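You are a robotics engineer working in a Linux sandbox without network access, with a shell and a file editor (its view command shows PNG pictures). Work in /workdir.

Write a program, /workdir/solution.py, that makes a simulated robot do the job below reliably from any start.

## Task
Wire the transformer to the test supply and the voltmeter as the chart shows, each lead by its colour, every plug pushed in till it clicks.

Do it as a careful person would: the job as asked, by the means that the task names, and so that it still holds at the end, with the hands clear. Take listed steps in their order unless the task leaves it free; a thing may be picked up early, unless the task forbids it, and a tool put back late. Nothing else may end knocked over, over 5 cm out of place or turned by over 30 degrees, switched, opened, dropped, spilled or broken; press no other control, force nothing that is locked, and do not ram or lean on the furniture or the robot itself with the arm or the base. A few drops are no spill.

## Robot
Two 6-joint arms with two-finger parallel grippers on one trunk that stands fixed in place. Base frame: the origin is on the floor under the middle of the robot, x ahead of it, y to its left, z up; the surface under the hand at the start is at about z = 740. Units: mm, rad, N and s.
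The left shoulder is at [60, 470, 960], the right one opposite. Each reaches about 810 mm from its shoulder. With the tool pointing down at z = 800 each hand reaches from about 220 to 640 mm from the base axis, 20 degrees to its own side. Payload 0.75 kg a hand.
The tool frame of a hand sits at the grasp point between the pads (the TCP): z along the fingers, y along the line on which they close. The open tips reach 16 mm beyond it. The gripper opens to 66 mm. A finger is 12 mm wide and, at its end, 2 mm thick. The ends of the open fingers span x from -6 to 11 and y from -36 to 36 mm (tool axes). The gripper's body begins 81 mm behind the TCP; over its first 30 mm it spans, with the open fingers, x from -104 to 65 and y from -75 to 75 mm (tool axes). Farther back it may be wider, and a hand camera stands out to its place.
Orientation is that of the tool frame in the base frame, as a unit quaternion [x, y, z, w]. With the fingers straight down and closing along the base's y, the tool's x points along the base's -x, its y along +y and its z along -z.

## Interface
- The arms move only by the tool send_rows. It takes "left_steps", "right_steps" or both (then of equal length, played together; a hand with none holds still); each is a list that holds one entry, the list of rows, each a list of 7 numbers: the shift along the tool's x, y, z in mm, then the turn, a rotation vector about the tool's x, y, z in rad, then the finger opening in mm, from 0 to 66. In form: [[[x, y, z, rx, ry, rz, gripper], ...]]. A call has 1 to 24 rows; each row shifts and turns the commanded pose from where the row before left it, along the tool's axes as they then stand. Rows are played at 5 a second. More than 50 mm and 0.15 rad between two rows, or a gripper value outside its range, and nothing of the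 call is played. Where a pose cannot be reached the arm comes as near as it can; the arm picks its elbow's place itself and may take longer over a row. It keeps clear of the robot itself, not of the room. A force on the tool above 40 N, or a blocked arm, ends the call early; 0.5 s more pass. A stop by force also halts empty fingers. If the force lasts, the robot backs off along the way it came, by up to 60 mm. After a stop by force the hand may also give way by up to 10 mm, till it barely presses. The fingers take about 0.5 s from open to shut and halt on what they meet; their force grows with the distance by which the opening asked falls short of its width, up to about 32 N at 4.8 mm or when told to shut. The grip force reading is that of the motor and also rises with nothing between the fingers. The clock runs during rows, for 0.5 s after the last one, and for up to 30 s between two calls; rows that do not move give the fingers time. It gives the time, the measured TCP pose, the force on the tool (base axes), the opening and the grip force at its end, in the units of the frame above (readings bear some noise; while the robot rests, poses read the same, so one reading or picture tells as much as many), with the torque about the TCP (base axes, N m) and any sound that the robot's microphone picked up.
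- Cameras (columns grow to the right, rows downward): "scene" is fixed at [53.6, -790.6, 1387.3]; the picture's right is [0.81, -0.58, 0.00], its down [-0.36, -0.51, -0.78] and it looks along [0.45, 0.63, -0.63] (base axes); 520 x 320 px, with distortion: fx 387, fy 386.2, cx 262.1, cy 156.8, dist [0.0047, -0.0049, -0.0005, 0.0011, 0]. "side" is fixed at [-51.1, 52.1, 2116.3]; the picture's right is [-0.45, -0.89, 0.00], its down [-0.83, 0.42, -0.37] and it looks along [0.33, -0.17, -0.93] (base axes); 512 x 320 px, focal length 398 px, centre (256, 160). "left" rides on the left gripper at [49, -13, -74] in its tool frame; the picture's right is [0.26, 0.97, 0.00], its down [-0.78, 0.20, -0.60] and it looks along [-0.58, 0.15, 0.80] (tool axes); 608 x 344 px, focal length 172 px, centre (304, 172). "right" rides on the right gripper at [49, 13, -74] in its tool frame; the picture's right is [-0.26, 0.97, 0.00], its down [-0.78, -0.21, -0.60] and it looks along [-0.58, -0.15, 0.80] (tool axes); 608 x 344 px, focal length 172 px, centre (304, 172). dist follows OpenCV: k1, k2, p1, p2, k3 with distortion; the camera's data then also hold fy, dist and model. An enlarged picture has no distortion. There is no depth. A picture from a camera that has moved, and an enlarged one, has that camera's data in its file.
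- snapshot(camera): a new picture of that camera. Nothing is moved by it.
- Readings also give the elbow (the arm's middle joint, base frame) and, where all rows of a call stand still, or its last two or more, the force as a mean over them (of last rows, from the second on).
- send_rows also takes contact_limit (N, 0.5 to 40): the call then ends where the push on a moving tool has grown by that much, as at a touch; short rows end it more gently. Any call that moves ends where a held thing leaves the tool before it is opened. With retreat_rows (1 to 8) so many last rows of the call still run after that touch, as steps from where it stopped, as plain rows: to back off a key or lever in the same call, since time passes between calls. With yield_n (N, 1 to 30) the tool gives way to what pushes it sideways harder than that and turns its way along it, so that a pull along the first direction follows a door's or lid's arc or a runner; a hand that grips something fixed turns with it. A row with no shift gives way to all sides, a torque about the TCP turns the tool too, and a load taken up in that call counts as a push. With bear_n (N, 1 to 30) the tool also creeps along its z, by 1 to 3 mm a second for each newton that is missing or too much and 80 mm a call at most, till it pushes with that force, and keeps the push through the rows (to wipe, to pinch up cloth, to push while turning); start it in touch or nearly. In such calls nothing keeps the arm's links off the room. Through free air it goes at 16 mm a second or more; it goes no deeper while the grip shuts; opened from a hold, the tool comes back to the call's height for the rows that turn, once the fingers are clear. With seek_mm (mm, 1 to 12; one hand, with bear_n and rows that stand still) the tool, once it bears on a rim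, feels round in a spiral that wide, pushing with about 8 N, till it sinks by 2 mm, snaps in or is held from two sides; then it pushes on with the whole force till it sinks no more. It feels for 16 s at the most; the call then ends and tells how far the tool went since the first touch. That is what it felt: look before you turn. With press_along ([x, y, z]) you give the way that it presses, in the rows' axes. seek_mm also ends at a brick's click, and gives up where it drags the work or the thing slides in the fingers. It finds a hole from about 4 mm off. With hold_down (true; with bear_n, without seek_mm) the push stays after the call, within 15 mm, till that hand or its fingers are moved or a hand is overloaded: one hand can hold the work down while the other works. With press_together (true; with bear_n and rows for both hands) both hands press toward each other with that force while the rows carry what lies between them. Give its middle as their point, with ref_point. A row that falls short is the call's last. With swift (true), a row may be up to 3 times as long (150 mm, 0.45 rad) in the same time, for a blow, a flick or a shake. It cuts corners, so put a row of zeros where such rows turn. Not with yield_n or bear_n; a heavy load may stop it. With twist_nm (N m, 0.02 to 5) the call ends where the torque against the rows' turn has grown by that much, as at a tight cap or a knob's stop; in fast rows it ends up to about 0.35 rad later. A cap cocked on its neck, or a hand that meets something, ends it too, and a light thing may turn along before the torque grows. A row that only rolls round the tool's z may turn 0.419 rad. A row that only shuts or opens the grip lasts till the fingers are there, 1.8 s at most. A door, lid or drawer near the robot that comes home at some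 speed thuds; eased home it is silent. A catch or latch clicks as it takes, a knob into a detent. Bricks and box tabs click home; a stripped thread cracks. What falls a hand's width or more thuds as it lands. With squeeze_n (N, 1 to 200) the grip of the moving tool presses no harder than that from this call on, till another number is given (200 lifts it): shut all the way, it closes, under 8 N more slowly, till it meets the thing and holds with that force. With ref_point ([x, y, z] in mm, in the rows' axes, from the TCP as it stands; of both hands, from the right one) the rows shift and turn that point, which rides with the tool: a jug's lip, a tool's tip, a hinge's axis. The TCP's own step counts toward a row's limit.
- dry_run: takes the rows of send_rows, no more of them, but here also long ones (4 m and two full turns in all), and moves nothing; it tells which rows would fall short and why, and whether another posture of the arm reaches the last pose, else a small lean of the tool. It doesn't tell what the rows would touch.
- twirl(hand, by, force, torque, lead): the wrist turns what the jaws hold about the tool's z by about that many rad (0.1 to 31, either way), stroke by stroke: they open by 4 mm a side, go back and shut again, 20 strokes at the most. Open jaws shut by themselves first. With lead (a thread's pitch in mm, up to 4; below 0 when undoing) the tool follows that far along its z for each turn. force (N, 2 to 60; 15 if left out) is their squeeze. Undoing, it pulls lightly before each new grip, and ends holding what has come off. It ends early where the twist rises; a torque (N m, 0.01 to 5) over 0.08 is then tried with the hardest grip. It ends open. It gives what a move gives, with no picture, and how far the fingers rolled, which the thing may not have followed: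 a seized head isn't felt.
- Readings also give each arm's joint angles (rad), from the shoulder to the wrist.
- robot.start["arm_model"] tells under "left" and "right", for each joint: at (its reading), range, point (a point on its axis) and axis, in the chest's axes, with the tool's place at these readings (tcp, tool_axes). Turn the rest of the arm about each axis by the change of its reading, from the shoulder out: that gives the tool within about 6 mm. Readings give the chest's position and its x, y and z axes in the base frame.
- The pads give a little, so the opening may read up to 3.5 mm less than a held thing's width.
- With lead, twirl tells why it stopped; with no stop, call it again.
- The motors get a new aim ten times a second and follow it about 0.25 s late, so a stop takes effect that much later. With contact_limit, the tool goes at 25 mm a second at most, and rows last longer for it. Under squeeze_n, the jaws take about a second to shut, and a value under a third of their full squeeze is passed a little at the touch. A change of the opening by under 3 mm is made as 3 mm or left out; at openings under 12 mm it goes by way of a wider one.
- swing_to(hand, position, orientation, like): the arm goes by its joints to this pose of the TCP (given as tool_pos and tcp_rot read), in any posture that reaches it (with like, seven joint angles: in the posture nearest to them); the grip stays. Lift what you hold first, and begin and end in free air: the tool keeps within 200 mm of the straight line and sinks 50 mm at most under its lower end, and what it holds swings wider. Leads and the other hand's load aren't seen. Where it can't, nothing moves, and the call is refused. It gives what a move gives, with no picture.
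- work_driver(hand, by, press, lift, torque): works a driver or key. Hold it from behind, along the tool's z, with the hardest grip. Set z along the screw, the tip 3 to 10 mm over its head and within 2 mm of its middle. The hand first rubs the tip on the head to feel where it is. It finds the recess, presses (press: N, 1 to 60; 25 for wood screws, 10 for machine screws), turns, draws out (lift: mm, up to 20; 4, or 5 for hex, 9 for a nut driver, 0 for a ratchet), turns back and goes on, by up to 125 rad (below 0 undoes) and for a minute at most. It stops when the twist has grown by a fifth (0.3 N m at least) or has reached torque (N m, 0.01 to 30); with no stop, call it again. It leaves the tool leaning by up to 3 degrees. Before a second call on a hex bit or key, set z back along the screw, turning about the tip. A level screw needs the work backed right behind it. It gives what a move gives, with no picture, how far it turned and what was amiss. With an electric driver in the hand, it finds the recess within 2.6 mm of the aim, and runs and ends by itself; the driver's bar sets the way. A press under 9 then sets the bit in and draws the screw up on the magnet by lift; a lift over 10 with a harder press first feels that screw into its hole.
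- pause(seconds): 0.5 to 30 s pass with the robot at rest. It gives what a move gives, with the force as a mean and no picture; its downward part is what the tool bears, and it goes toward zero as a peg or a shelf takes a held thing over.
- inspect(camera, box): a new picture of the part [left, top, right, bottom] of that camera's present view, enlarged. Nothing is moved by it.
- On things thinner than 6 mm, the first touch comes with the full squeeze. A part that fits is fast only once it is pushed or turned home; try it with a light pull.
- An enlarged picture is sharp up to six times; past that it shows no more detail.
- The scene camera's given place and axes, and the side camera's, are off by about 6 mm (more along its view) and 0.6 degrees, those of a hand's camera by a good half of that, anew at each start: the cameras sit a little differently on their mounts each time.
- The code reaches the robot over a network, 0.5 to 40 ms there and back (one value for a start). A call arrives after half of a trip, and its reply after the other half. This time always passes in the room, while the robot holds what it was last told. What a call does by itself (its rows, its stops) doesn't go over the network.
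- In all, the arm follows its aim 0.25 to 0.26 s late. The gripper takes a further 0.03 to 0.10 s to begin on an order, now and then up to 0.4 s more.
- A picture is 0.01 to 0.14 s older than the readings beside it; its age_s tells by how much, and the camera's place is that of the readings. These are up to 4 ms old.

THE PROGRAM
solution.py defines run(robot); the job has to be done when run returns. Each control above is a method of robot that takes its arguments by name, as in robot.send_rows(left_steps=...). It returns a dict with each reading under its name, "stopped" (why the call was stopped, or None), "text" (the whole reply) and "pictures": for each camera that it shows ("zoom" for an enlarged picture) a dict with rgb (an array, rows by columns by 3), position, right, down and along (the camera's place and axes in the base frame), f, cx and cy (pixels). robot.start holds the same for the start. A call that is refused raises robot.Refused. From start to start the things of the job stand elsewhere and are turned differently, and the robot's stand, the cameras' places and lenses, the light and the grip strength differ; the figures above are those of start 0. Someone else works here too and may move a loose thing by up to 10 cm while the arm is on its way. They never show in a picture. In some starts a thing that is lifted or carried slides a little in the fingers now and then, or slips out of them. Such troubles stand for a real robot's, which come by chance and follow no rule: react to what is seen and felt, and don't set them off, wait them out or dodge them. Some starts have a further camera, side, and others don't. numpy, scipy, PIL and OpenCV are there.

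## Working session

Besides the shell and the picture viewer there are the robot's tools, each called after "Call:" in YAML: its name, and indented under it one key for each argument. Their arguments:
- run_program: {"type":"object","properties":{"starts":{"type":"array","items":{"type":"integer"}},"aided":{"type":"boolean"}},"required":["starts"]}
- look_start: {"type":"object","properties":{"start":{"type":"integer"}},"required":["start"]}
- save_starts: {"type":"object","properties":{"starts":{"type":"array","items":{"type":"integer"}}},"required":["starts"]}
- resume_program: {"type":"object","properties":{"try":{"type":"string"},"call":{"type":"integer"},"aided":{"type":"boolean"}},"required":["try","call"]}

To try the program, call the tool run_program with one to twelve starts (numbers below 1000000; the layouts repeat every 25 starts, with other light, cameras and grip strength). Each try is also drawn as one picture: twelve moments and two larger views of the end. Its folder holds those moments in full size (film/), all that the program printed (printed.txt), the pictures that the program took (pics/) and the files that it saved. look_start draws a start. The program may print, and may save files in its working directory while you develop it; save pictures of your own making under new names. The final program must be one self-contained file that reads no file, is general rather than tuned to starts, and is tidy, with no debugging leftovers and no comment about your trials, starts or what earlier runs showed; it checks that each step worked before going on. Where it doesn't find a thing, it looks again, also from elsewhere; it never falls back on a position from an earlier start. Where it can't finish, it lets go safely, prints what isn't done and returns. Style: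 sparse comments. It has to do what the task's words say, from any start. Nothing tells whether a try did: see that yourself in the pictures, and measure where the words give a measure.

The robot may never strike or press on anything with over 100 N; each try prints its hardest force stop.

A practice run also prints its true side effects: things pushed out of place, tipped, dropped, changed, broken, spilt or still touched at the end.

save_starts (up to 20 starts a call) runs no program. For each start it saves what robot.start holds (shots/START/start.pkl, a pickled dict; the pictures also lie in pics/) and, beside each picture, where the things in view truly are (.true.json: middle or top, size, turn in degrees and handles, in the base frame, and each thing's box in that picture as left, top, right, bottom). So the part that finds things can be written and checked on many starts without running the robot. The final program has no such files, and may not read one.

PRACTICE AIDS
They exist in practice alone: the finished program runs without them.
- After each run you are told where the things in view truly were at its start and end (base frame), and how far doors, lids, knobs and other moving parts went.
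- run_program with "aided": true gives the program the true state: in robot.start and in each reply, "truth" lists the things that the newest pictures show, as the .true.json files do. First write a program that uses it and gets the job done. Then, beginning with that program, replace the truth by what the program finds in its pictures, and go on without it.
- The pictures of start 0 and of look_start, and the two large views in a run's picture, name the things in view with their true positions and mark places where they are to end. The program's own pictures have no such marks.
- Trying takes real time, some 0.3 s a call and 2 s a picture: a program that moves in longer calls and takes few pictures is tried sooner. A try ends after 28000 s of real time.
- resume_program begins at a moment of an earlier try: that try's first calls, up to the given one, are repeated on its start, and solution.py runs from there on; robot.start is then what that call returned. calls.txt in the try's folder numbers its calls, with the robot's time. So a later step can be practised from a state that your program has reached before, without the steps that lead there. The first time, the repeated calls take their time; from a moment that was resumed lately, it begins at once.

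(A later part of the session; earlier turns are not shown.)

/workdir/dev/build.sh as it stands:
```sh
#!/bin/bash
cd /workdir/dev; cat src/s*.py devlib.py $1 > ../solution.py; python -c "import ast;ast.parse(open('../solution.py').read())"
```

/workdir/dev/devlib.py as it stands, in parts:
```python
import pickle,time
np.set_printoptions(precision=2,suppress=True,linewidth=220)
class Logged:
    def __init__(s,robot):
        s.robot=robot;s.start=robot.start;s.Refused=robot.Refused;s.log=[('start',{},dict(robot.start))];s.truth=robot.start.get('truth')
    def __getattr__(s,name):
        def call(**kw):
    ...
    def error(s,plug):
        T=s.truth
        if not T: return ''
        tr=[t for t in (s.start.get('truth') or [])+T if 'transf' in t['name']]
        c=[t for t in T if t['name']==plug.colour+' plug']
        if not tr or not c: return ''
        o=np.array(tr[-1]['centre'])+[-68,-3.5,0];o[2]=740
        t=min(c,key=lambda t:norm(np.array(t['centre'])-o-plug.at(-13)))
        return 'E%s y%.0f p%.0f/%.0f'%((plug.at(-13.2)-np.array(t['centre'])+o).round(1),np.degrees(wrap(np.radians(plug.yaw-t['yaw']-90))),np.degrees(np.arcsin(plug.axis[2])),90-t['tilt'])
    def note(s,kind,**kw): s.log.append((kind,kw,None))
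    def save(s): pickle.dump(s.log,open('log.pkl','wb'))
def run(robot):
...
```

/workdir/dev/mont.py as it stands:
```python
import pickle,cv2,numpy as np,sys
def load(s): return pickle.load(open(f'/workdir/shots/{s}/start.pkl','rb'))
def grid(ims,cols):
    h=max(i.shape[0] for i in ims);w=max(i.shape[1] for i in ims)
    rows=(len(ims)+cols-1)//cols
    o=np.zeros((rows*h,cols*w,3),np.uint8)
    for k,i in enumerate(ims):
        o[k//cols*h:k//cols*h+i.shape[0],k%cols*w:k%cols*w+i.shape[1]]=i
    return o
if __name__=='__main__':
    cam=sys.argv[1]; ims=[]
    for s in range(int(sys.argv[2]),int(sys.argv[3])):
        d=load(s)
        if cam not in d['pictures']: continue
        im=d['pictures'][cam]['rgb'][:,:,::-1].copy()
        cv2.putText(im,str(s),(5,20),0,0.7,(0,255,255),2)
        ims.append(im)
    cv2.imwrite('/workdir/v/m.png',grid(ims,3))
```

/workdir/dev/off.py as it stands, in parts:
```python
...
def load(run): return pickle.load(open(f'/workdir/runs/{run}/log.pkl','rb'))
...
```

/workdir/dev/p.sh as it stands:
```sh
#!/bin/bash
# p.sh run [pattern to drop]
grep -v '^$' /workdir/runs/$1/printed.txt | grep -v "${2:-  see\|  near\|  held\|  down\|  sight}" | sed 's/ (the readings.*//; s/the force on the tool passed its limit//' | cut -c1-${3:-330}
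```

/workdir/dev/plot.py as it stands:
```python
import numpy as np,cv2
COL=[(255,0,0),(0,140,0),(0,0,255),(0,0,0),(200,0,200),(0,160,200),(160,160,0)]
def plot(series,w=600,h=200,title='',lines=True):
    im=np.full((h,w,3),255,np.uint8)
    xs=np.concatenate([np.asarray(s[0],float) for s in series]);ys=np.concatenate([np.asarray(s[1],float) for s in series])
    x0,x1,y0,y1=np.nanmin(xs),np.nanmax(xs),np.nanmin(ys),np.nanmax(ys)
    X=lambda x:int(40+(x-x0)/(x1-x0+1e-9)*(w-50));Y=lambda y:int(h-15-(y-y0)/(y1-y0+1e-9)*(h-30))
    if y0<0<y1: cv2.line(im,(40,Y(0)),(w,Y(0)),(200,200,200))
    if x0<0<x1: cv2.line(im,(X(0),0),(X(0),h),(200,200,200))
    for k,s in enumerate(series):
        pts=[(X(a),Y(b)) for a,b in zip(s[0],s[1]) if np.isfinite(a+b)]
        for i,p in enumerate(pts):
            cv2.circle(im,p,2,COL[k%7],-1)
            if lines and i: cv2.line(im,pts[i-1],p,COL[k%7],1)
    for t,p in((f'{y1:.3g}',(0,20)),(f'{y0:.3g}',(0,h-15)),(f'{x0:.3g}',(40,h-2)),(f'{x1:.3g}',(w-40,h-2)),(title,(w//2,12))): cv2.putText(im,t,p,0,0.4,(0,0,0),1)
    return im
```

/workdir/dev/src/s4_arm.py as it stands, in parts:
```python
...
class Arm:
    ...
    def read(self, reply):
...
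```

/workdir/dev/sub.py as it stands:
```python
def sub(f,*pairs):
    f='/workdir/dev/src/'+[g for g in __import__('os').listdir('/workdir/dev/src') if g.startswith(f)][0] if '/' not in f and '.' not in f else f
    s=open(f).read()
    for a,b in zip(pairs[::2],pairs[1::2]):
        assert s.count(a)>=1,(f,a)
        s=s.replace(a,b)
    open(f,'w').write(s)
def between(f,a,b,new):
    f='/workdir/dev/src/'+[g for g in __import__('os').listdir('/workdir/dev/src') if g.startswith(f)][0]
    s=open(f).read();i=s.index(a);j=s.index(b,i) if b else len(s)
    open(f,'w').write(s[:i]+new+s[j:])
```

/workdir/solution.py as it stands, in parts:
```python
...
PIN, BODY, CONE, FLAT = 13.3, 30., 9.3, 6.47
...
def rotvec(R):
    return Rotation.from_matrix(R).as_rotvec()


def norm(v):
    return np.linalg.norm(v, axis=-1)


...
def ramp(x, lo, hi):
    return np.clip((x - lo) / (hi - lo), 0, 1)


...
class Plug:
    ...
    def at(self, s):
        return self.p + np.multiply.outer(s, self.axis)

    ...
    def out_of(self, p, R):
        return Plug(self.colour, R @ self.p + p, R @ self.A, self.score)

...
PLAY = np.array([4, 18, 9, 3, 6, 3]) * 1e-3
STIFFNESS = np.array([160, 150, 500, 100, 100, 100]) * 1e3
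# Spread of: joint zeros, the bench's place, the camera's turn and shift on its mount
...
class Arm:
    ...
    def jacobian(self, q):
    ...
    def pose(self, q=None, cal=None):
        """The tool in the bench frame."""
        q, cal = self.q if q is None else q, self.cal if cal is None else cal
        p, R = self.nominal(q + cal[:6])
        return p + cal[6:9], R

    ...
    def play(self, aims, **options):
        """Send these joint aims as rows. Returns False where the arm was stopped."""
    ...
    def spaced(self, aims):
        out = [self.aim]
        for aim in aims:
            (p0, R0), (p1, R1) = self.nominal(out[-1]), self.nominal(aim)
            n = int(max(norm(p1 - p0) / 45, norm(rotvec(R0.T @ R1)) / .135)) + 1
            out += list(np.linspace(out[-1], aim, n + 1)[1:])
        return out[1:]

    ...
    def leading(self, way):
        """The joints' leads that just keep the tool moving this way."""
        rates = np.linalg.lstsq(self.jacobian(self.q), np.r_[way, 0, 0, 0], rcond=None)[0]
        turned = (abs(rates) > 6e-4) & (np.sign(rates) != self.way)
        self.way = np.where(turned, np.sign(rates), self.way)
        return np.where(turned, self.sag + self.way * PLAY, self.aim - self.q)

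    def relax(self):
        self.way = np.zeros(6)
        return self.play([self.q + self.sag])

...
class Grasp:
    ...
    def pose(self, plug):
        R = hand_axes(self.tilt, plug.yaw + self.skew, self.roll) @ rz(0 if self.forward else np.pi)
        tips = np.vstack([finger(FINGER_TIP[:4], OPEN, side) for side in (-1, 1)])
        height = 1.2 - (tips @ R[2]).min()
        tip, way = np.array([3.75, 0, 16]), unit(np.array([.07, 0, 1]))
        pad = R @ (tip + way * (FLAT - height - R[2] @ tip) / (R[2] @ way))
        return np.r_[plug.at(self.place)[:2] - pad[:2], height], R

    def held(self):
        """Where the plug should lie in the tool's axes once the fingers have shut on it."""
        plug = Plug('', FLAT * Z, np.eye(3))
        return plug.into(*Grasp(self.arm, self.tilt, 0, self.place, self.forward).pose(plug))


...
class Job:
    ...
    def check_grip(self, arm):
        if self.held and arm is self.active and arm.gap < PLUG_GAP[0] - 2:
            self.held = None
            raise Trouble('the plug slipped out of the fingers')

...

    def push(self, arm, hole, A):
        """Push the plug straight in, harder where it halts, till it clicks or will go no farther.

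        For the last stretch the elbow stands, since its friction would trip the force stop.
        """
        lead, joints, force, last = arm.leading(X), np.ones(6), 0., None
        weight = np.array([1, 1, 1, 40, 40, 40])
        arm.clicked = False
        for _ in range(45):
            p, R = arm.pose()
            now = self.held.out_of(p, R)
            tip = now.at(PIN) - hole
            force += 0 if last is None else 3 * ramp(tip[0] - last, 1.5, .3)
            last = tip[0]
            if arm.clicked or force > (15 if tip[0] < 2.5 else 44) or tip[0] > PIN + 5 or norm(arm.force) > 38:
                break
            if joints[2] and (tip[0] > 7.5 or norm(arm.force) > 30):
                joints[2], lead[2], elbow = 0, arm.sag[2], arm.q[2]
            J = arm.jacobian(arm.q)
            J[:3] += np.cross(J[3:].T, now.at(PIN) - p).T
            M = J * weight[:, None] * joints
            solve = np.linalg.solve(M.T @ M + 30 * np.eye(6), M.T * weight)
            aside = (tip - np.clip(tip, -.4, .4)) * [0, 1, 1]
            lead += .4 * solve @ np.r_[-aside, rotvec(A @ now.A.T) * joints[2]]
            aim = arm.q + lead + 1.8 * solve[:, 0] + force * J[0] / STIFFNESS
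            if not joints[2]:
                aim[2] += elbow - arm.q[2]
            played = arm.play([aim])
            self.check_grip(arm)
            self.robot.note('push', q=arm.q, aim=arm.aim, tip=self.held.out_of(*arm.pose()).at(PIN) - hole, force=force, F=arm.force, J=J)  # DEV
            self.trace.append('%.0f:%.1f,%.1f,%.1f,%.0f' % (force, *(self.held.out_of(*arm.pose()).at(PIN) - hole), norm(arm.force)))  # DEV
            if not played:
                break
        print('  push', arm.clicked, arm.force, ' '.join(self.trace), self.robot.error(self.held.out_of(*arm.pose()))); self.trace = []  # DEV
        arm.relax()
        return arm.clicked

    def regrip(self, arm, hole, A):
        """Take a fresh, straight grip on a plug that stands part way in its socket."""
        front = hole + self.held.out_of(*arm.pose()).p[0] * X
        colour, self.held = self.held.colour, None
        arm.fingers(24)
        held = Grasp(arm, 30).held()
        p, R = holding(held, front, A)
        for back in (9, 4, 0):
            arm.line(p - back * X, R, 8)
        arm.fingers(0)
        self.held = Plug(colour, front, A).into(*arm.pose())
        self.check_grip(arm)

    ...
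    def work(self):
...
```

```bash
cd /workdir/dev; cat src/s5_plan.py; cat c4.py b3.py; ls /workdir/runs; ./p.sh 013_start3 '  see\|  near\|  held\|  down\|  sight' 700
```

```text
# ---------------------------------------------------------------- clearances and grasps

def box_points(x, y, z, spacing=16):
    """Points along the edges of a box."""
    axes = [np.linspace(a, b, int(abs(b - a) / spacing) + 2) for a, b in (x, y, z)]
    P = np.stack(np.meshgrid(*axes), -1).reshape(-1, 3)
    return P[sum(np.isin(P[:, k], ends) * 1 for k, ends in enumerate((x, y, z))) >= 2]


HAND_BODY = np.vstack([box_points((-35, 35), (-75, 75), (-111, -81)),
                       box_points((-110, -40), (-26, 26), (-152, -81)),
                       box_points((35, 68), (-30, 30), (-111, -66)),
                       box_points((-42, 42), (-45, 45), (-240, -111), 30)])
FINGER_BODY = np.vstack([np.linspace(FINGER_TIP[:4], FINGER_TIP[4:], 9).reshape(-1, 3), FINGER_ROOT])
INSTRUMENTS = np.array([[[0, 154, -9], [160, 282, 116]], [[-15, 160, 70], [0, 190, 101]],
                        [[0, -120, -9], [136, 116, 107]], [[0, -254, -9], [90, -150, 139]],
                        [[150, -330, -9], [400, 330, 520]]], float)
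PLATFORM_FRONT, PLATFORM_TOP = 172., 835.


def hand_points(gap):
    return np.vstack([HAND_BODY, finger(FINGER_BODY, gap, 1), finger(FINGER_BODY, gap, -1)])


def box_distance(P, boxes):
    out = np.maximum(boxes[:, None, 0] - P, P - boxes[:, None, 1])
    return (norm(np.maximum(out, 0)) + np.minimum(out.max(-1), 0)).min()


def clearance(arm, q, gap, boxes):
    """How far the hand stays from the boxes, the table and the robot's own stand."""
    p, R = arm.pose(q)
    P = p + hand_points(gap) @ R.T
    base = P - arm.cal[6:9]
    radius = norm(base[:, :2] - arm.shoulder[:2])
    own = min(np.maximum(base[:, 0] - PLATFORM_FRONT, base[:, 2] - PLATFORM_TOP).min(),
              np.maximum(radius - 120, base[:, 2] - 870).min(), (radius - 85).min())
    return min(box_distance(P, boxes), own - 12, P[:len(HAND_BODY), 2].min() - 10)


def strain(q):
    """How awkward a posture is; infinite where it is not to be used."""
    room = np.minimum(q - LOW, HIGH - q)
    if room.min() < .05 or q[2] < .85 or abs(q[4]) < .16:
        return np.inf
    return 12 * max(0, 1.4 - q[2]) ** 2 + 8 * max(0, .35 - abs(q[4])) + 6 * max(0, .2 - room[3:].min())


def posture(arm, p, R, forward=True):
    """The least awkward posture for a pose. The wrist keeps to one winding, so cords don't twist."""
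    options = [q for q in arm.solutions(p, R) if not forward or arm.sign * (q[3] + q[5]) > 0]
    q = min(options, key=lambda q: strain(q) + (0 if forward else abs(q[3])), default=None)
    return q if q is not None and strain(q) < np.inf else None


def stroke(arm, p, R, shift, gap, boxes, margin, forward=True):
    """Postures and cost for coming straight to a pose from p + shift, or None."""
    end = posture(arm, p, R, forward)
    if end is None:
        return None
    qs = [end]
    for u in (.5, 1):
        q = arm.nearest(p + u * shift, R, qs[-1])
        if q is None or strain(q) == np.inf or abs(q - qs[-1]).max() > .7:
            return None
        qs.append(q)
    room = min(clearance(arm, q, gap, boxes) for q in qs[::2])
    if room < margin:
        return None
    return qs[-1], end, max(map(strain, qs)) + .15 * max(0, margin + 8 - room)


OPEN, HOVER, STANDOFF = 26., 45., 40.


class Grasp:
    """A way to take a lying plug: the hand's tilt, its turn off the plug's axis, the place held."""

    def __init__(self, arm, tilt, skew=0., place=-22., forward=True, roll=0.):
        self.arm, self.tilt, self.skew, self.place, self.forward, self.roll = arm, tilt, skew, place, forward, roll
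        self.cost = .04 * abs(skew) + .15 * abs(roll) + .06 * abs(place + 22)

    def pose(self, plug):
        R = hand_axes(self.tilt, plug.yaw + self.skew, self.roll) @ rz(0 if self.forward else np.pi)
        tips = np.vstack([finger(FINGER_TIP[:4], OPEN, side) for side in (-1, 1)])
        height = 1.2 - (tips @ R[2]).min()
        tip, way = np.array([3.75, 0, 16]), unit(np.array([.07, 0, 1]))
        pad = R @ (tip + way * (FLAT - height - R[2] @ tip) / (R[2] @ way))
        return np.r_[plug.at(self.place)[:2] - pad[:2], height], R

    def held(self):
        """Where the plug should lie in the tool's axes once the fingers have shut on it."""
        plug = Plug('', FLAT * Z, np.eye(3))
        return plug.into(*Grasp(self.arm, self.tilt, 0, self.place, self.forward).pose(plug))


def socket_point(name):
    return np.array([0, SOCKETS[name][1], SOCKET_Z])


def holding(held, front, A):
    """The tool's pose that puts the held plug's front there with these axes."""
    R = A @ held.A.T
    return front - R @ held.p, R


def insertions(arm, held, socket, boxes, margin):
    """Ways to push the held plug home, the best first: (cost, roll, posture at the stand-off)."""
    found = []
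    for roll in np.radians(np.arange(-20, 41, 5)) * -arm.sign:
        way = stroke(arm, *holding(held, socket_point(socket), rx(roll)), -STANDOFF * X, 20, boxes, margin)
        if way:
            found.append((way[2] + 2.5 * roll ** 2 + .5 * abs(roll), roll, way[0]))
    return sorted(found, key=lambda f: f[0])

exec(open('off.py').read())
L=load(sys.argv[1]);lo,hi=int(sys.argv[2]),int(sys.argv[3]);q0=None
for i,(n,kw,r) in enumerate(L):
    if n=='push' and lo<=i<=hi:
        J=kw['J']
        if q0 is None: q0=kw['q'];print('q',kw['q'],'Jx',J[0].round(),'Jy',J[1].round(),'Jz',J[2].round())
        print(i,'%2.0f'%kw['force'],kw['tip'].round(1),'q',((kw['q']-q0)*1000).round().astype(int),'lead',((kw['aim']-kw['q'])*1000).round().astype(int),'F',kw['F'].round().astype(int))
exec(open('off.py').read())
# usage: b3.py run logindex... (plug notes at or after the index)
L=load(sys.argv[1]);ims=[]
idx=[i for i,e in enumerate(L) if e[0]=='plug']
want=[]
for x in sys.argv[2:]:
    if '-' in x: a,b=map(int,x.split('-'));want+=[i for i in idx if a<=i<=b]
    else: want.append(min(i for i in idx if i>=int(x)))
for i in want:
    n,kw,r=L[i]
    v=View(L[i-1][2]['pictures']['zoom'],kw['t'],kw['R']);v.mask=kw['mask']
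    pl=fit_plug(v,Plug(kw['colour'],kw['p'],kw['A']),kw['sigma']);d=pl.debug
    im=v.rgb[:,:,::-1].astype(np.uint8).copy()
    im[cv2.morphologyEx(v.mask,cv2.MORPH_GRADIENT,np.ones((2,2),np.uint8))>0]=(255,255,0)
    for a,b,ok in zip(d['uv'],d['found'],d['ok']):
        cv2.circle(im,tuple(np.int32(a+.5)),1,(0,255,255))
        if ok: cv2.circle(im,tuple(np.int32(b+.5)),1,(255,0,255))
    cv2.putText(im,f'{i} {pl.score:.2f} {pl.fit:.2f}',(110,20),0,.6,(0,0,255),2)
    ims.append(im[:,104:504])
cv2.imwrite('../v/m.png',cv2.resize(grid(ims,5),None,fx=.75,fy=.75,interpolation=cv2.INTER_AREA))
003_start0
004_start1
004_start3
004_start8
005_start3
007_start13
007_start2
007_start22
007_start6
008_start0
008_start3
009_start3
010_start3
011_start3
012_start3
013_start3
014_start3
right 12 [-0.32 -0.15 -0.07  1.07 -1.32  3.2 ] [-525.13  -47.45 -740.83] [-0.14 -0.08 -0.08] [-0.35  1.59  3.06]
left 12 [-0.58  0.28 -0.23  1.8   0.94  2.98] [-518.67  -48.38 -741.11] [ 0.07  0.23 -0.31] [ 2.32  4.94 -3.13]
brown [-141.  113.    6.] -3 -> primary 230 V ('left', 25, 0) t 50.4 85
  push True [-17.9   1.5   4.2] 0:-1.3,1.4,0.2,20 0:-0.9,1.6,-0.1,20 3:-0.9,1.6,-0.6,17 6:0.2,1.1,-0.2,18 7:1.4,0.2,0.7,18 7:3.4,0.2,0.8,12 7:3.7,0.3,0.7,20 10:5.9,0.1,0.9,18 10:8.4,0.4,0.7,24 10:8.9,0.3,0.6,14 13:9.6,0.0,0.5,9 15:11.2,-0.1,0.8,11 15:11.4,-0.0,0.7,15 18:11.9,0.2,0.6,18 E[-1.6 -0.   0.9] y0 p2/-1
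brown [-130.  178.    6.] 53 -> supply L ('left', 30, 0) t 91.4 152
  push True [-14.1  -2.2   3.3] 0:-1.7,-0.6,-0.4,12 0:0.2,-0.6,-0.8,14 0:0.6,-0.5,-1.0,17 3:0.6,-0.6,-1.1,19 6:2.7,-0.8,0.1,18 6:4.0,-0.6,0.1,16 6:5.1,-0.2,0.0,17 7:6.6,-0.4,0.1,15 7:7.0,-0.3,-0.2,17 10:8.4,-0.4,-0.2,18 10:9.4,-0.3,0.0,13 11:10.0,-0.2,-0.2,16 14:11.4,-0.2,-0.1,15 14:12.8,0.1,0.4,15 E[-1.7 -0.6  0.2] y0 p0/0
green [-76.  26.   7.] -10 -> transformer earth ('left', 30, 0) t 137.3 221
TROUBLE the green plug is not where it was 224
green [-77.  26.   7.] -10 -> transformer earth ('left', 30, 0) t 143.7 233
TROUBLE what the fingers hold does not look like the green plug 243
green [-76.  26.   7.] -11 -> transformer earth ('left', 30, 0) t 155.6 252
  push True [-17.4  -2.9   3.8] 0:0.6,-0.6,-0.1,17 1:1.7,-0.9,0.8,18 2:1.9,-0.9,0.8,20 5:2.5,-0.7,0.8,18 8:3.0,-0.7,1.1,23 10:3.7,-0.8,0.8,17 12:5.4,-0.4,1.1,20 12:6.8,-0.8,1.3,18 13:8.2,-1.0,1.5,11 13:9.3,-1.1,1.3,17 14:9.8,-1.1,1.1,18 16:10.6,-1.0,0.7,21 18:12.5,-1.0,1.0,18 E[-1.  -0.9  0.8] y-1 p1/1
green [-87. -44.   8.] -33 -> supply earth ('left', 30, 0) t 197.8 320
  push True [-14.9  -2.4   5.4] 0:0.3,0.0,-0.3,14 0:0.8,0.2,-0.1,14 3:1.6,-0.4,0.5,15 4:3.0,-0.5,0.4,17 5:3.5,-0.5,0.5,19 7:3.6,-0.5,0.6,16 10:4.1,-0.4,0.6,17 13:6.1,-0.2,1.7,17 13:8.0,-0.2,1.9,19 13:9.0,-0.3,1.7,19 14:10.9,-0.3,1.9,16 14:12.8,-0.4,1.9,16 E[-0.6 -1.3  1.2] y-0 p1/1
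blue [-141.  227.    7.] -14 -> supply N ('left', 25, 16) t 241.7 386
  push True [-23.5  -0.4   2.7] 0:0.0,0.4,-0.4,14 1:1.3,0.2,0.0,16 2:1.9,0.1,0.1,15 4:2.8,-0.1,-0.0,10 6:3.3,-0.1,-0.0,16 8:5.2,0.1,0.0,12 8:5.6,0.1,0.0,17 11:6.6,0.2,0.5,13 12:6.9,0.2,0.5,21 15:8.0,0.4,0.8,22 16:8.3,0.3,1.0,22 19:8.4,0.3,1.0,18 22:9.6,0.4,1.5,14 23:9.9,0.5,1.7,14 26:10.4,0.2,2.1,19 28:11.5,0.6,2.2,23 29:13.0,0.7,2.0,24 E[-0.5 -1.1  0.3] y1 p2/2
blue [-113.  304.    8.] 38 -> primary 0 ('left', 30, 0) t 285.9 460
  push True [-13.7  -7.6  -0.1] 0:-0.3,1.5,-0.9,16 3:0.4,1.1,0.1,19 5:1.3,0.6,0.1,19 6:2.2,0.7,0.1,11 8:3.4,0.6,0.4,8 9:5.4,0.8,0.3,8 9:5.9,0.7,0.4,12 11:7.0,0.9,0.2,13 12:7.3,1.0,0.2,20 15:7.6,1.0,0.1,23 18:8.0,1.0,0.1,26 21:9.4,1.1,0.6,18 21:10.9,0.8,0.4,21 21:12.7,0.7,0.6,16 E[-1.8 -0.4  0.4] y1 p0/1
black [ -48. -223.    7.] -7 -> voltmeter COM ('right', 30, 0) t 338.1 546
  push True [-13.2  -1.    5.2] 0:-0.1,-0.2,-0.1,16 0:1.6,1.0,0.2,17 0:3.2,1.0,0.2,23 0:4.1,1.1,0.0,25 1:6.4,0.8,0.2,21 1:7.1,1.0,0.4,21 3:8.2,1.0,0.0,14 4:9.1,1.0,-0.1,12 6:10.6,1.3,0.1,11 6:11.5,1.0,0.0,11 7:13.1,1.3,-0.1,14 E[-1.3  0.9 -0.1] y-0 p0/0
black [ -57. -295.    8.] -14 -> secondary 0 ('right', 30, 0) t 376.8 608
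  STOP 674 stopped in row 1 (right hand): the arm was blocked; the commanded pose is now the measured one
  push False [ -7.9 -12.    1.4] 0:-1.2,-0.4,-0.3,21 1:0.3,0.3,0.0,22 1:1.8,1.1,0.2,25 1:2.5,1.6,0.3,29 3:3.2,1.5,-0.1,27 5:4.0,2.0,-0.1,30 7:7.1,2.0,-0.1,26 7:7.5,2.0,-0.2,25 10:8.0,1.8,-0.1,17 12:8.0,2.1,-0.2,15 15:8.8,2.0,-0.4,16 17:9.3,2.0,-0.4,25 20:9.3,2.1,-0.4,21 23:9.4,2.2,-0.3,26 26:9.3,2.2,-0.3,24 29:9.4,2.1,-0.2,24 32:9.4,2.2,-0.2,27 35:9.4,2.3,0.0,28 38:9.6,2.2,0.4,32 41:9.6,1.3,0.7,14 E[-1.9  1.   0.7] y-0 p2/-2
  push False [-32.  -21.3   6.6] 0:14.0,0.1,0.0,19 3:14.1,0.5,0.1,25 6:14.1,0.7,0.0,9 9:14.2,1.0,-0.5,20 12:14.2,1.1,-0.5,27 15:14.3,1.3,-0.7,39 E[ 2.8  0.2 -0.2] y0 p-1/0
  push False [-35.6 -16.1   4.9] 0:13.5,0.1,0.0,7 3:14.0,0.3,-0.4,16 6:14.1,0.7,-0.8,21 9:14.2,0.8,-0.9,33 12:14.0,0.9,-1.1,17 15:14.1,1.0,-1.0,19 18:14.2,1.2,-1.3,31 21:14.2,1.3,-1.3,25 24:14.3,1.4,-1.5,39 E[ 2.8  0.5 -0.3] y1 p-0/-2
Traceback (most recent call last):
  File "solution.py", line 1485, in run
    try: Job(r).work()
         ~~~~~~~~~~~^^
  File "solution.py", line 1451, in work
    self.step(colour)
    ~~~~~~~~~^^^^^^^^
  File "solution.py", line 1424, in step
    self.insert(grasp.arm, socket)
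    ~~~~~~~~~~~^^^^^^^^^^^^^^^^^^^
  File "solution.py", line 1369, in insert
    if self.push(arm, hole, A):
       ~~~~~~~~~^^^^^^^^^^^^^^
  File "solution.py", line 1347, in push
    arm.relax()
    ~~~~~~~~~^^
  File "solution.py", line 739, in relax
    return self.play([self.q + self.sag])
           ~~~~~~~~~^^^^^^^^^^^^^^^^^^^^^
  File "solution.py", line 661, in play
    self.read(self.robot.send_rows(**{self.side + '_steps': [rows]}, **options))
              ~~~~~~~~~~~~~~~~~~~~^^^^^^^^^^^^^^^^^^^^^^^^^^^^^^^^^^^^^^^^^^^^^
  File "solution.py", line 1465, in call
    r=getattr(s.robot,name)(**kw);s.log.append((name,kw,dict(r)))
Refused: row 1 steps farther than a row can; nothing moved
```

```bash
cd /workdir/dev; grep -n "bear_n\|seek_mm\|yield_n" *.py | cut -c1-220; cat exp7.py; cat off.py; python c4.py 013_start3 640 676
```

```text
exp6.py:86:            a.play([a.aim]*3,bear_n=25,seek_mm=3,press_along=list(map(float,held.axis)));show(' seek')
def main(robot):
    j=Job(robot);a=j.arms[0]
    for b in j.arms: b.swing(PARK*[b.sign,1,1,b.sign,1,b.sign])
    a.cal[:9]=np.r_[np.radians([-0.58,0.28,-0.23,1.8,0.94,2.98]),-518.67,-48.38,-741.11];a.grip=0
    for w in((0,.8,2.6),(1.5,.45,1.2),(0,-.6,2.6)):
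        q=a.with_wrist(np.array([40,320,230.]),np.r_[-.3,.4,1.6,w]);a.follow(a.path(q))
        q=a.with_wrist(np.array([40,305,108.]),q);a.follow(a.path(q));print('q',a.q,a.pose()[1][:,2]);J=a.jacobian(a.q)
        t=unit(J[:3,0]);print('lever t',t@J[:3],'r',np.cross(t,Z)@J[:3],'z',J[2])
        q0=a.q.copy();a0=a.aim.copy()
        for m in range(12):
            a.play([a0-[.013*(m+1),0,0,0,0,0]]);print(m,((a.q-q0)*1000).round().astype(int),'lead0 %.0f'%((a.aim-a.q)[0]*1000),a.force)
            if (a.q-a.aim)[0]>.07: break
        a.play(a.spaced([a0]));a.line(a.pose()[0]+[0,20,100])
def run(robot):
    r=Logged(robot);main(r);print('\n'*3000)
import glob,pickle,sys,time
for f in sorted(glob.glob('/workdir/dev/src/s*.py')): exec(compile(open(f).read(),f,'exec'))
from mont import grid
from plot import plot
np.set_printoptions(precision=2,suppress=True,linewidth=220)
def load(run): return pickle.load(open(f'/workdir/runs/{run}/log.pkl','rb'))
class Fake:
    def __init__(s,L): s.start=L[0][2]
def lags(run):
    L=load(run);A={h:Arm(Fake(L),h) for h in('left','right')};cmd={h:None for h in A};out=[]
    for i,(n,kw,r) in enumerate(L):
        if n=='swing_to': h=kw['hand'];cmd[h]=(np.array(kw['position']),Rotation.from_quat(kw['orientation']).as_matrix());dq=None
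        elif n=='send_rows':
            h='left' if 'left_steps' in kw else 'right'
            if cmd[h] is None: A[h].read(r);continue
            p,R=cmd[h];hist=[(p,R)]
            for row in kw[h+'_steps'][0]: p=p+R@row[:3];R=R@rot(np.array(row[3:6]));hist.append((p,R))
            cmd[h]=(p,R)
        else: continue
        a=A[h];a.cal[:]=0;q0=a.q.copy();a.read(r)
        if r['stopped'] or 'as far' in r['text']: cmd[h]=None;continue
        aim=a.nearest(*cmd[h])
        if aim is None: continue
        out.append((i,n,h,a.q.copy(),a.q-q0,aim-a.q,np.array(r[h+'_force'])))
    return out
q [ 0.92  0.89  1.21 -0.43  0.46 -1.84] Jx [-491. -106. -194.  -78.  -37.    0.] Jy [ 463. -139. -254.   15. -194.  -30.] Jz [   0. -672. -402.  -60. -115.  -13.]
641  1 [1.8 1.1 0.2] q [0 0 0 0 0 0] lead [ -8  -6 -14  -8  -3   0] F [-16 -19   5]
643  1 [2.5 1.6 0.3] q [ 0  3 -7 -1  3 10] lead [-10  -4 -16  -6  -4  -6] F [-18 -22   7]
645  3 [ 3.2  1.5 -0.1] q [  1   6  -7 -17   2  22] lead [-17  -7 -16  -1  -6  -5] F [-18 -19   7]
647  5 [ 4.   2.  -0.1] q [  1   8 -11 -20   2  22] lead [-22 -11  -8 -17 -13   4] F [-23 -19   8]
649  7 [ 7.1  2.  -0.1] q [ -2  13 -17 -27  -4  27] lead [-26 -17  -9 -18 -14   2] F [-20 -15   6]
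651  7 [ 7.5  2.  -0.2] q [ -2  14 -18 -31  -5  31] lead [-29 -14  -8 -19 -16   1] F [-20 -13   7]
653 10 [ 8.   1.8 -0.1] q [ -2  15 -17 -42  -7  43] lead [-39 -16 -10 -13 -14  -8] F [-16  -4   5]
655 12 [ 8.   2.1 -0.2] q [ -2  15 -16 -42 -10  42] lead [-46 -18 -12 -24 -10   4] F [-13   4   5]
657 15 [ 8.8  2.  -0.4] q [ -4  16 -16 -44 -13  40] lead [-54 -22 -13 -23  -7   2] F [-13  10   1]
659 17 [ 9.3  2.  -0.4] q [ -4  16 -14 -50 -18  37] lead [-61 -22 -16 -18  -3   2] F [-24  -6   3]
661 20 [ 9.3  2.1 -0.4] q [ -4  17 -15 -50 -18  37] lead [-70 -25 -16 -24  -6  -2] F [-21   1   1]
663 23 [ 9.4  2.2 -0.3] q [ -4  16 -14 -52 -19  37] lead [-80 -28 -18 -22  -2  -4] F [-26  -3   2]
665 26 [ 9.3  2.2 -0.3] q [ -4  16 -15 -52 -16  30] lead [-89 -31 -18 -25  -3   1] F [-24   5   1]
667 29 [ 9.4  2.1 -0.2] q [ -3  16 -14 -59 -16  38] lead [-100  -34  -20  -18    3  -16] F [-21  12   0]
669 32 [ 9.4  2.2 -0.2] q [ -3  17 -15 -59 -17  39] lead [-109  -37  -21  -25    5  -10] F [-19  18  -2]
671 35 [9.4 2.3 0. ] q [ -3  16 -14 -64 -16  32] lead [-119  -39  -22  -21    7   -4] F [-26  11  -4]
673 38 [9.6 2.2 0.4] q [ -3  16 -16 -65 -10  12] lead [-128  -42  -22  -25    5    8] F [-30  11  -4]
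675 41 [9.6 1.3 0.7] q [ -3  14 -14 -63  -5  -4] lead [0 0 0 0 0 0] F [ -8 -12   1]
```

```bash
cd /workdir/dev; sed -n 55,100p exp6.py | cut -c1-240; for r in 010_start3 011_start3 012_start3; do echo $r; grep -n -B2 -A2 "seek" ../runs/$r/printed.txt | cut -c1-250 | head -20; done; python - <<'E'
exec(open('off.py').read())
import os
for run in sorted(os.listdir('/workdir/runs')):
    try: L=load(run)
    except Exception as e: continue
    for i,(n,kw,r) in enumerate(L):
        if n=='send_rows' and 'bear_n' in kw: print(run,i,r['text'][:300].replace('\n',' | '))
E
```

```text
        p,R=g.pose(pl);a.grip=OPEN
        for dz in(20,7,0):
            a.line(p+dz*Z,R,10);print(' down',a.pose()[0]-p-dz*Z,np.degrees(rotvec(a.pose()[1]@R.T)),a.force)
        a.fingers(0);print(' gap',a.gap)
        held=g.held();held.colour=colour
        def inhand(held,sig):
            now=held.out_of(*a.pose());v=a.look(now.at(-8),150)
            v.mask=v.open.copy()
            for side in(-1,1): v.hide(a.pose()[0]+finger(FINGER_TIP,15,side)@a.pose()[1].T)
            f=fit_plug(v,now,sig);robot.note('plug',t=v.t,R=v.R,mask=v.mask,colour=colour,p=now.p,A=now.A)
            h=f.into(*a.pose());print(' held tip',h.at(PIN),'axis',np.degrees(np.arctan2(h.axis[2],h.axis[0])).round(1),np.degrees(h.axis[1]).round(1),'bench tip',f.at(PIN),round(f.score,2),round(f.fit,2))
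            return h,v
        print(' plan tip',held.at(PIN));held,v=inhand(held,[3,5,3,3,1,2])
        a.line(a.pose()[0]+50*Z);held,v=inhand(held,[3,8,2,3,1,3])
        ins=insertions(a,held,socket,j.boxes());c,roll,q=ins[0];print('ins',c,np.degrees(roll))
        S=socket_point(socket)
        p,R=holding(held,S-70*X+15*Z,rx(roll));j.go(a,a.nearest(p,R,q),13)
        a.line(*holding(held,S-45*X,rx(roll)));held,v=inhand(held,[3,8,2,3,1,3])
        v=a.look(S,260);v.hide(held.out_of(*a.pose()).hull(9));t0=v.t.copy();print(' panel',a.sight_panels(v),v.fit,v.t-t0)
        for d in(20,12,6,2):
            a.line(*holding(held,S-(PIN+d)*X,rx(roll)),8);now=held.out_of(*a.pose());print(' near',d,now.at(PIN)-S,np.degrees(now.axis[1:]),a.force)
        held,v=inhand(held,[3,4,2,2,1,2])
        def show(tag):
            now=held.out_of(*a.pose());r=a.reply
            print(tag,now.at(PIN)-S,np.degrees(now.axis[1:]),'F',a.force,'lead',a.nominal(a.aim)[0]-a.nominal(a.q)[0],r['time'],[l for l in r['text'].split('\n') if not l.startswith(('left_','right_','time','chest','truth'))])
        if trial%2==0:
            for k in range(14):
                a.line(*holding(held,S+(now.p[0]+3)*X,rx(roll)),8);now=held.out_of(*a.pose());show(' push')
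                if k%4==3: inhand(held,[3,8,2,3,1,3])
                if a.reply['stopped'] or 'click' in a.reply['text'] or a.force[0]<-36: break
        else:
            a.play([a.aim]*3,bear_n=25,seek_mm=3,press_along=list(map(float,held.axis)));show(' seek')
        inhand(held,[3,8,2,3,1,3])
        print([(t['name'],t['centre'],t['yaw'],t['tilt']) for t in robot.truth if colour+' plug' in t['name'] or 'transf' in t['name']])
        a.aim=a.aim;a.line(a.pose()[0]-1*X);show(' relax')
        a.fingers(22);show(' open');a.line(a.pose()[0]+[-25,0,45]);a.look()
        j.done[socket]=colour;a.grip=66
010_start3
77- held tip [41.56  0.74 35.95] axis 30.4 1.2 bench tip [ 8.43 23.34 45.65] 0.52 0.54
78-  STOP 100 stopped in row 3 (left hand): the force on the tool passed its limit at 40 N (the readings are from after the stop); the commanded pose is now the measured one
79: seek [18.96 -1.33 -3.81] [-0.05 -2.18] F [ 7.8 -9.4  3. ] lead [0. 0. 0.] 79.9 ["left joints allow a turn about the tool's z of: [1.222, -4.887]", 'the left tool went since the first touch: [1.6, -0.6, -1.3]', 'stops so far: 1, the hardest at 40 
80- held tip [27.97  0.24 37.81] axis 53.2 1.0 bench tip [ 7.86 20.63 34.18] 0.6 0.52
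81-[('brown plug', [507.0, 303.0, 788.0], -90.0, 90), ('brown plug', [503.0, 69.0, 787.0], -88.0, 93), ('rewound transformer', [587.0, 50.0, 792.0], -90.0, 0)]
--
147- held tip [40.54 -1.5  26.96] axis 23.2 -9.1 bench tip [ 4.46 73.96 42.26] 0.11 0.07
148-  STOP 185 stopped in row 3 (left hand): the force on the tool passed its limit at 40 N (the readings are from after the stop); the commanded pose is now the measured one
149: seek [15.1  22.5  -7.39] [ 3.93 -1.04] F [ 6.6 -2.   0.5] lead [0. 0. 0.] 136.9 ["left joints allow a turn about the tool's z of: [0.873, -5.236]", 'stops so far: 3, the hardest at 40 N', 'stopped in row 3 (left hand): the force on the tool pass
150- held tip [34.78 -0.65 24.09] axis 20.5 -8.7 bench tip [ 8.63 81.23 39.11] 0.13 0.13
151-[('blue plug', [399.0, 302.0, 749.0], 12.0, 82), ('blue plug', [504.0, 264.0, 788.0], -87.0, 90), ('rewound transformer', [587.0, 50.0, 792.0], -90.0, 0)]
011_start3
012_start3Traceback (most recent call last):
  File "<stdin>", line 6, in <module>
ValueError: too many values to unpack (expected 3)
```

```bash
cd /workdir/dev; python b3.py 013_start3 620-760; ls ../runs/013_start3; head -5 ../runs/013_start3/calls.txt | cut -c1-200; tail -2 ../runs/013_start3/calls.txt | cut -c1-200
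```

```text
calls.txt
film
film.png
log.pkl
pics
printed.txt
solution.py
1 3.0 s swing_to
2 6.2 s swing_to
3 8.9 s send_rows
4 8.9 s snapshot
5 9.4 s inspect
484 436.8 s send_rows
485 437.5 s send_rows
```

View /workdir/v/m.png

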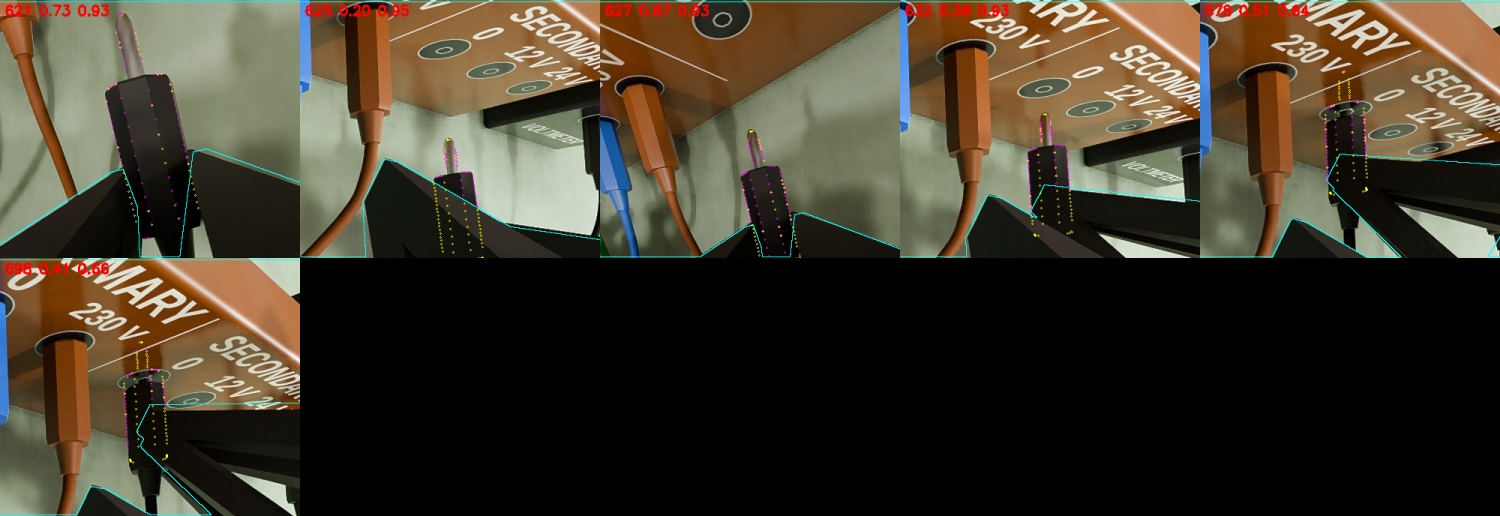

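```bash
cd /workdir/dev; python - <<'E'
from sub import *
sub('s4','STIFFNESS = np.array([160, 150, 500, 100, 100, 100]) * 1e3','STIFFNESS = np.array([165, 150, 500, 85, 180, 100]) * 1e3',
"return self.play([self.q + self.sag])","return self.play(self.spaced([self.q + self.sag]))")
between('s6','    def push(self','    def regrip(self','''    def push(self, arm, hole, A):
        """Push the plug straight in, harder where it halts, till it clicks or will go no farther.

        For the last stretch the elbow stands, since its friction would trip the force stop.
        """
        self.robot.check(self, 'push', arm, hole, A)  # DEV
        lead, joints, force, last = arm.leading(X), np.ones(6), 0., None
        weight = np.array([1, 1, 1, 5, 150, 150])
        arm.clicked = False
        for _ in range(45):
            p, R = arm.pose()
            now = self.held.out_of(p, R)
            tip = now.at(PIN) - hole
            force += 0 if last is None else 3 * ramp(tip[0] - last, 1.5, .3)
            last = tip[0]
            if arm.clicked or force > (15 if tip[0] < 2.5 else 40) or tip[0] > PIN + 5 or norm(arm.force) > 38:
                break
            if joints[2] and (tip[0] > 7.5 or norm(arm.force) > 30):
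                joints[2], lead, elbow = 0, arm.sag.copy(), arm.q[2]
            J = arm.jacobian(arm.q)
            J[:3] += np.cross(J[3:].T, now.at(PIN) - p).T
            M = J * weight[:, None] * joints
            solve = np.linalg.solve(M.T @ M + 30 * np.eye(6), M.T * weight)
            turn = solve[:, 4:] @ rotvec(A @ now.A.T)[1:]
            lead += .2 * turn
            if tip[0] < 2.5:
                lead -= .4 * solve[:, 1:3] @ (tip - np.clip(tip, -.4, .4))[1:]
            aim = arm.q + lead + turn + 1.8 * solve[:, 0] + force * J[0] / STIFFNESS
            if not joints[2]:
                aim += PLAY * np.clip(solve[:, 0] / 6e-4, -1, 1)
                aim[2] += elbow - arm.q[2]
            played = arm.play(arm.spaced([aim]))
            self.check_grip(arm)
            self.robot.note('push', q=arm.q, aim=arm.aim, tip=self.held.out_of(*arm.pose()).at(PIN) - hole, force=force, F=arm.force, J=J, axis=self.held.out_of(*arm.pose()).axis, E=self.robot.error(self.held.out_of(*arm.pose())))  # DEV
            self.trace.append('%.0f:%.1f,%.1f,%.1f,%.0f' % (force, *(self.held.out_of(*arm.pose()).at(PIN) - hole), norm(arm.force)))  # DEV
            if not played:
                break
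        print('  push', arm.clicked, arm.force, len(self.robot.log), ' '.join(self.trace), self.robot.error(self.held.out_of(*arm.pose()))); self.trace = []  # DEV
        arm.relax()
        return arm.clicked

''')
s=open('devlib.py').read()
s=s.replace("import pickle,time","import pickle,time,io")
s=s.replace("s.truth=robot.start.get('truth')\n","s.truth=robot.start.get('truth');s.calls=0;s.truth0=s.truth\n")
s=s.replace("r=getattr(s.robot,name)(**kw);","s.calls+=1;r=getattr(s.robot,name)(**kw);")
s=s.replace("(s.start.get('truth') or [])+T","(s.truth0 or [])+T")
s=s.replace("    def save(s)","""    def check(s,job,name,*args): s.log.append(('check',dict(name=name,calls=s.calls,truth=s.truth0,state=freeze((job,args),s)),None))
    def save(s)""")
s=s.replace("def run(robot):","""def freeze(obj,robot):
    class P(pickle.Pickler):
        def persistent_id(p,o):
            if o is robot: return 'robot'
            if isinstance(o,type) and o.__name__ in('Job','Arm','Plug','Grasp','Edges'): return o.__name__
    f=io.BytesIO();P(f).dump(obj);return f.getvalue()
def thaw(kw,robot):
    class U(pickle.Unpickler):
        def persistent_load(u,k): return robot if k=='robot' else globals()[k]
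    robot.truth0=kw['truth'];robot.calls=kw['calls']
    return U(io.BytesIO(kw['state'])).load()
def run(robot):""")
s=s.replace("try: Job(r).work()","try: main(r) if 'main' in globals() else Job(r).work()")
open('devlib.py','w').write(s)
E
cat > replay13.py <<'E'
import pickle,re
src=open('/workdir/runs/013_start3/solution.py').read()
g={};exec(src[:src.index('import pickle,time')],g)
exec(open('devlib.py').read(),g)
L=pickle.load(open('/workdir/runs/013_start3/log.pkl','rb'))
calls=[e for e in L[1:] if e[2] is not None]
class R:
    start=L[0][2];Refused=Exception;k=0
    def __getattr__(s,n):
        def f(**kw):
            e=calls[R.k];R.k+=1;assert e[0]==n,(R.k,n,e[0]);return e[2]
        return f
r=g['Logged'](R());J=g['Job'];old=J.push;n=[0]
def push(self,*a):
    n[0]+=1;r.check(self,'push',*a)
    if n[0]==8: pickle.dump(r.log[-1][1],open('ck.pkl','wb'));print('CALLS',r.calls);raise SystemExit
    return old(self,*a)
J.push=push
g['print']=lambda *a,**k:None
J(r).work()
E
time python replay13.py
cat > exp8.py <<'E'
def main(r):
    j,(a,hole,A)=thaw(pickle.load(open('/workdir/dev/ck.pkl','rb')),r)
    j.push(a,hole,A)
E
sed -i "s/'F',kw\['F'\].round().astype(int))/'F',kw['F'].round().astype(int),np.degrees(kw['axis'][1:]).round(1),kw['E'])/" c4.py
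./build.sh exp8.py
```

```text
CALLS 436
real	0m24.822s
user	0m24.762s
sys	0m0.311s
```

Call:
resume_program:
  try: "013_start3"
  call: 436
  aided: true

```text
start 3: the program ran to its end; ended at 413 s after 19 calls; force stops 0; side effects: tw black lead b is still touched; picture: runs/015_start3/film.png
truly, at the start (base frame, mm): brown lead middle [275.0, 200.0, 743.0]; brown plug middle [382.0, 232.0, 746.0], turned -92.0 degrees; brown plug middle [380.0, 160.0, 746.0], turned -92.0 degrees; blue lead middle [285.0, 336.0, 743.0]; blue plug middle [397.0, 344.0, 746.0], turned -105.0 degrees; blue plug middle [379.0, 274.0, 746.0], turned -105.0 degrees; green lead middle [332.0, 55.0, 743.0]; green plug middle [443.0, 72.0, 746.0], turned -100.0 degrees; green plug middle [431.0, 2.0, 746.0], turned -100.0 degrees; black lead middle [362.0, -200.0, 743.0]; black plug middle [472.0, -178.0, 746.0], turned -97.0 degrees; black plug middle [462.0, -249.0, 746.0], turned -97.0 degrees; red lead middle [315.0, -75.0, 743.0]; red plug middle [423.0, -48.0, 746.0], turned -95.0 degrees; red plug middle [418.0, -120.0, 746.0], turned -95.0 degrees; rewound transformer middle [587.0, 50.0, 792.0], turned -90.0 degrees
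truly, at the end (base frame, mm): brown lead middle [422.0, 187.0, 761.0]; brown plug middle [507.0, 303.0, 788.0], turned -89.0 degrees; brown plug middle [506.0, 70.0, 788.0], turned -91.0 degrees; blue lead middle [419.0, 188.0, 781.0]; blue plug middle [507.0, 106.0, 788.0], turned -91.0 degrees; blue plug middle [507.0, 265.0, 788.0], turned -89.0 degrees; green lead middle [416.0, 189.0, 767.0]; green plug middle [507.0, 142.0, 788.0], turned -91.0 degrees; green plug middle [507.0, 227.0, 788.0], turned -89.0 degrees; black lead middle [421.0, -54.0, 773.0]; black plug middle [507.0, -135.0, 788.0], turned -90.0 degrees; black plug middle [500.0, 25.0, 786.0], turned -91.0 degrees; red lead middle [315.0, -75.0, 743.0]; red plug middle [423.0, -48.0, 746.0], turned -95.0 degrees; red plug middle [418.0, -120.0, 746.0], turned -95.0 degrees; rewound transformer middle [587.0, 50.0, 792.0], turned -90.0 degrees
```

```bash
cd /workdir/dev; python c4.py 015_start3 0 100
```

```text
q [ 0.92  0.88  1.23 -0.46  0.45 -1.81] Jx [-490. -106. -194.  -76.  -30.    0.] Jy [ 461. -140. -256.   11. -197.  -30.] Jz [   0. -669. -401.  -60. -112.  -13.]
3  0 [-0.6 -0.8 -0.1] q [0 0 0 0 0 0] lead [ -4  -2 -20   2   1  -4] F [ -9 -11   5] [-0.1 -0.2] E[-2.1  0.8  1. ] y-0 p-0/0
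5  0 [ 0.4  0.4 -0.1] q [  1   6 -10  -6   5   3] lead [ -7  -4 -19  12   3 -15] F [-14 -16   5] [-0. -0.] E[-2.1 -0.1  0.9] y-0 p-0/0
7  1 [1.3 1.2 0.2] q [  1  10 -21   5  14 -10] lead [-10  -4 -18   4  -2  -7] F [-16 -19   5] [-0.  -0.1] E[-2.2  0.7  0.2] y-0 p-0/0
9  3 [ 3.3  1.6 -0. ] q [ -2  16 -33  11  20 -19] lead [-12  -7 -17  -1   1  -5] F [-18 -20   7] [-0.1 -0.1] E[-1.2  1.1  0. ] y-0 p-0/0
11  3 [ 3.7  1.8 -0.3] q [ -1  19 -39   9  26 -13] lead [-15  -4 -23   8   2 -20] F [-21 -22   7] [-0.3 -0.2] E[-1.8  0.5 -0.2] y1 p-0/-1
13  6 [ 4.2  2.6 -1.3] q [ -2  22 -41  10  19  -9] lead [-24  -8 -12  -1  -8 -18] F [-15 -10   9] [-0.4 -0.2] E[-1.3  1.3 -0.2] y1 p-0/-2
15  8 [ 4.3  2.9 -1.8] q [ -3  23 -41  19  15 -23] lead [-30  -7 -13 -11 -11  -5] F [-25 -18  10] [-0.1 -0.2] E[-1.2  1.5 -0.7] y1 p-0/-3
17 11 [ 6.4  3.  -2.1] q [ -4  28 -46   9  12 -18] lead [-38 -13 -10  -4 -14  -9] F [-22 -14   7] [-0.   0.1] E[-1.1  1.6 -0.1] y1 p0/-5
19 11 [ 6.5  3.  -2.3] q [ -5  29 -48  13  13 -14] lead [-41 -10  -8   0 -18 -21] F [-19  -7   9] [-0.4 -0.1] E[-1.   1.7 -0.3] y1 p-0/-5
21 14 [ 6.7  3.2 -2.4] q [ -7  28 -46  26   8 -29] lead [-48 -11 -10 -15 -12  -8] F [-17   2   9] [-0.1 -0.2] E[-0.8  1.8 -0.3] y1 p-0/-5
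23 17 [ 6.7  3.4 -2.5] q [ -8  28 -46  28   6 -31] lead [-57 -13 -12 -19 -15  -7] F [-19   1  10] [-0.1 -0.2] E[-0.8  1.9 -0.4] y1 p-0/-5
25 20 [ 6.8  3.5 -2.6] q [ -8  29 -46  29   4 -29] lead [-66 -15 -13 -24 -16  -6] F [-21   0   9] [-0.1 -0.3] E[-0.7  2.1 -0.5] y1 p-0/-5
27 23 [ 7.   3.3 -2.7] q [ -8  28 -44  23   2 -24] lead [-75 -17 -16 -23 -16 -10] F [-26  -4   8] [-0.1 -0.2] E[-0.5  1.9 -0.6] y1 p-0/-5
29 26 [ 7.3  3.6 -2.6] q [ -8  29 -43  19  -2 -26] lead [-84 -19 -18 -22 -15  -8] F [-22   6   8] [0.1 0.1] E[-0.2  2.  -0.6] y1 p0/-5
31 29 [ 7.4  3.7 -2.6] q [ -8  29 -42  17  -4 -22] lead [-94 -22 -20 -19 -18 -12] F [-33  -4   8] [0.1 0.1] E[-0.1  2.1 -0.7] y1 p0/-5
33 32 [ 7.5  3.7 -2.6] q [ -8  29 -42  14  -5 -13] lead [-104  -24  -21  -18  -20  -22] F [-29   3   7] [-0.2  0.1] E[ 0.   2.3 -0.6] y1 p0/-5
35 35 [ 7.7  4.  -2.6] q [ -9  28 -40  19 -10 -25] lead [-112  -26  -25  -24  -16  -12] F [-27   9   5] [0.2 0.2] E[ 0.2  2.4 -0.6] y1 p0/-5
37 38 [ 7.9  4.1 -2.6] q [ -9  29 -41  18 -10 -23] lead [-122  -29  -24  -22  -24  -13] F [-31   6   3] [0.1 0.2] E[ 0.4  2.6 -0.6] y1 p0/-5
```

```bash
cd /workdir/dev; python - <<'E'
from sub import *
between('s6',"        lead, joints, force, last = arm.leading(X)","            played = arm.play(","""        trim, joints, force, last = arm.leading(X) - arm.sag - arm.way * PLAY, np.ones(6), 0., None
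        weight = np.array([1, 1, 1, 10, 100, 150])
        arm.clicked = False
        for _ in range(45):
            p, R = arm.pose()
            now = self.held.out_of(p, R)
            tip = now.at(PIN) - hole
            halt = 0 if last is None else ramp(tip[0] - last, 1.3, .3)
            force, last = force + 2.5 * halt, tip[0]
            if arm.clicked or force > (15 if tip[0] < 2.5 else 40) or tip[0] > PIN + 5 or norm(arm.force) > 38:
                break
            if joints[2] and (tip[0] > 7.5 or norm(arm.force) > 30):
                joints[2], trim[2], elbow = 0, 0, arm.q[2]
            guide = now.at(np.clip(PIN - 5 * tip[0], -20, PIN))
            J = arm.jacobian(arm.q)
            J[:3] += np.cross(J[3:].T, guide - p).T
            M = J * weight[:, None] * joints
            solve = np.linalg.solve(M.T @ M + 30 * np.eye(6), M.T * weight)
            error = np.r_[(hole - guide) * [0, 1, 1], rotvec(A @ now.A.T) * [joints[2], 1, 1]]
            trim = np.clip(trim + .25 * solve @ error, -.012, .012)
            step = solve @ error + (1.6 - halt) * solve[:, 0]
            aim = arm.q + arm.sag + trim + step + PLAY * np.clip(step / 8e-4, -1, 1) + force * J[0] / STIFFNESS
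            if not joints[2]:
                aim[2] += elbow - arm.q[2]
""")
E
./build.sh exp8.py
```

```text
(no output)
```

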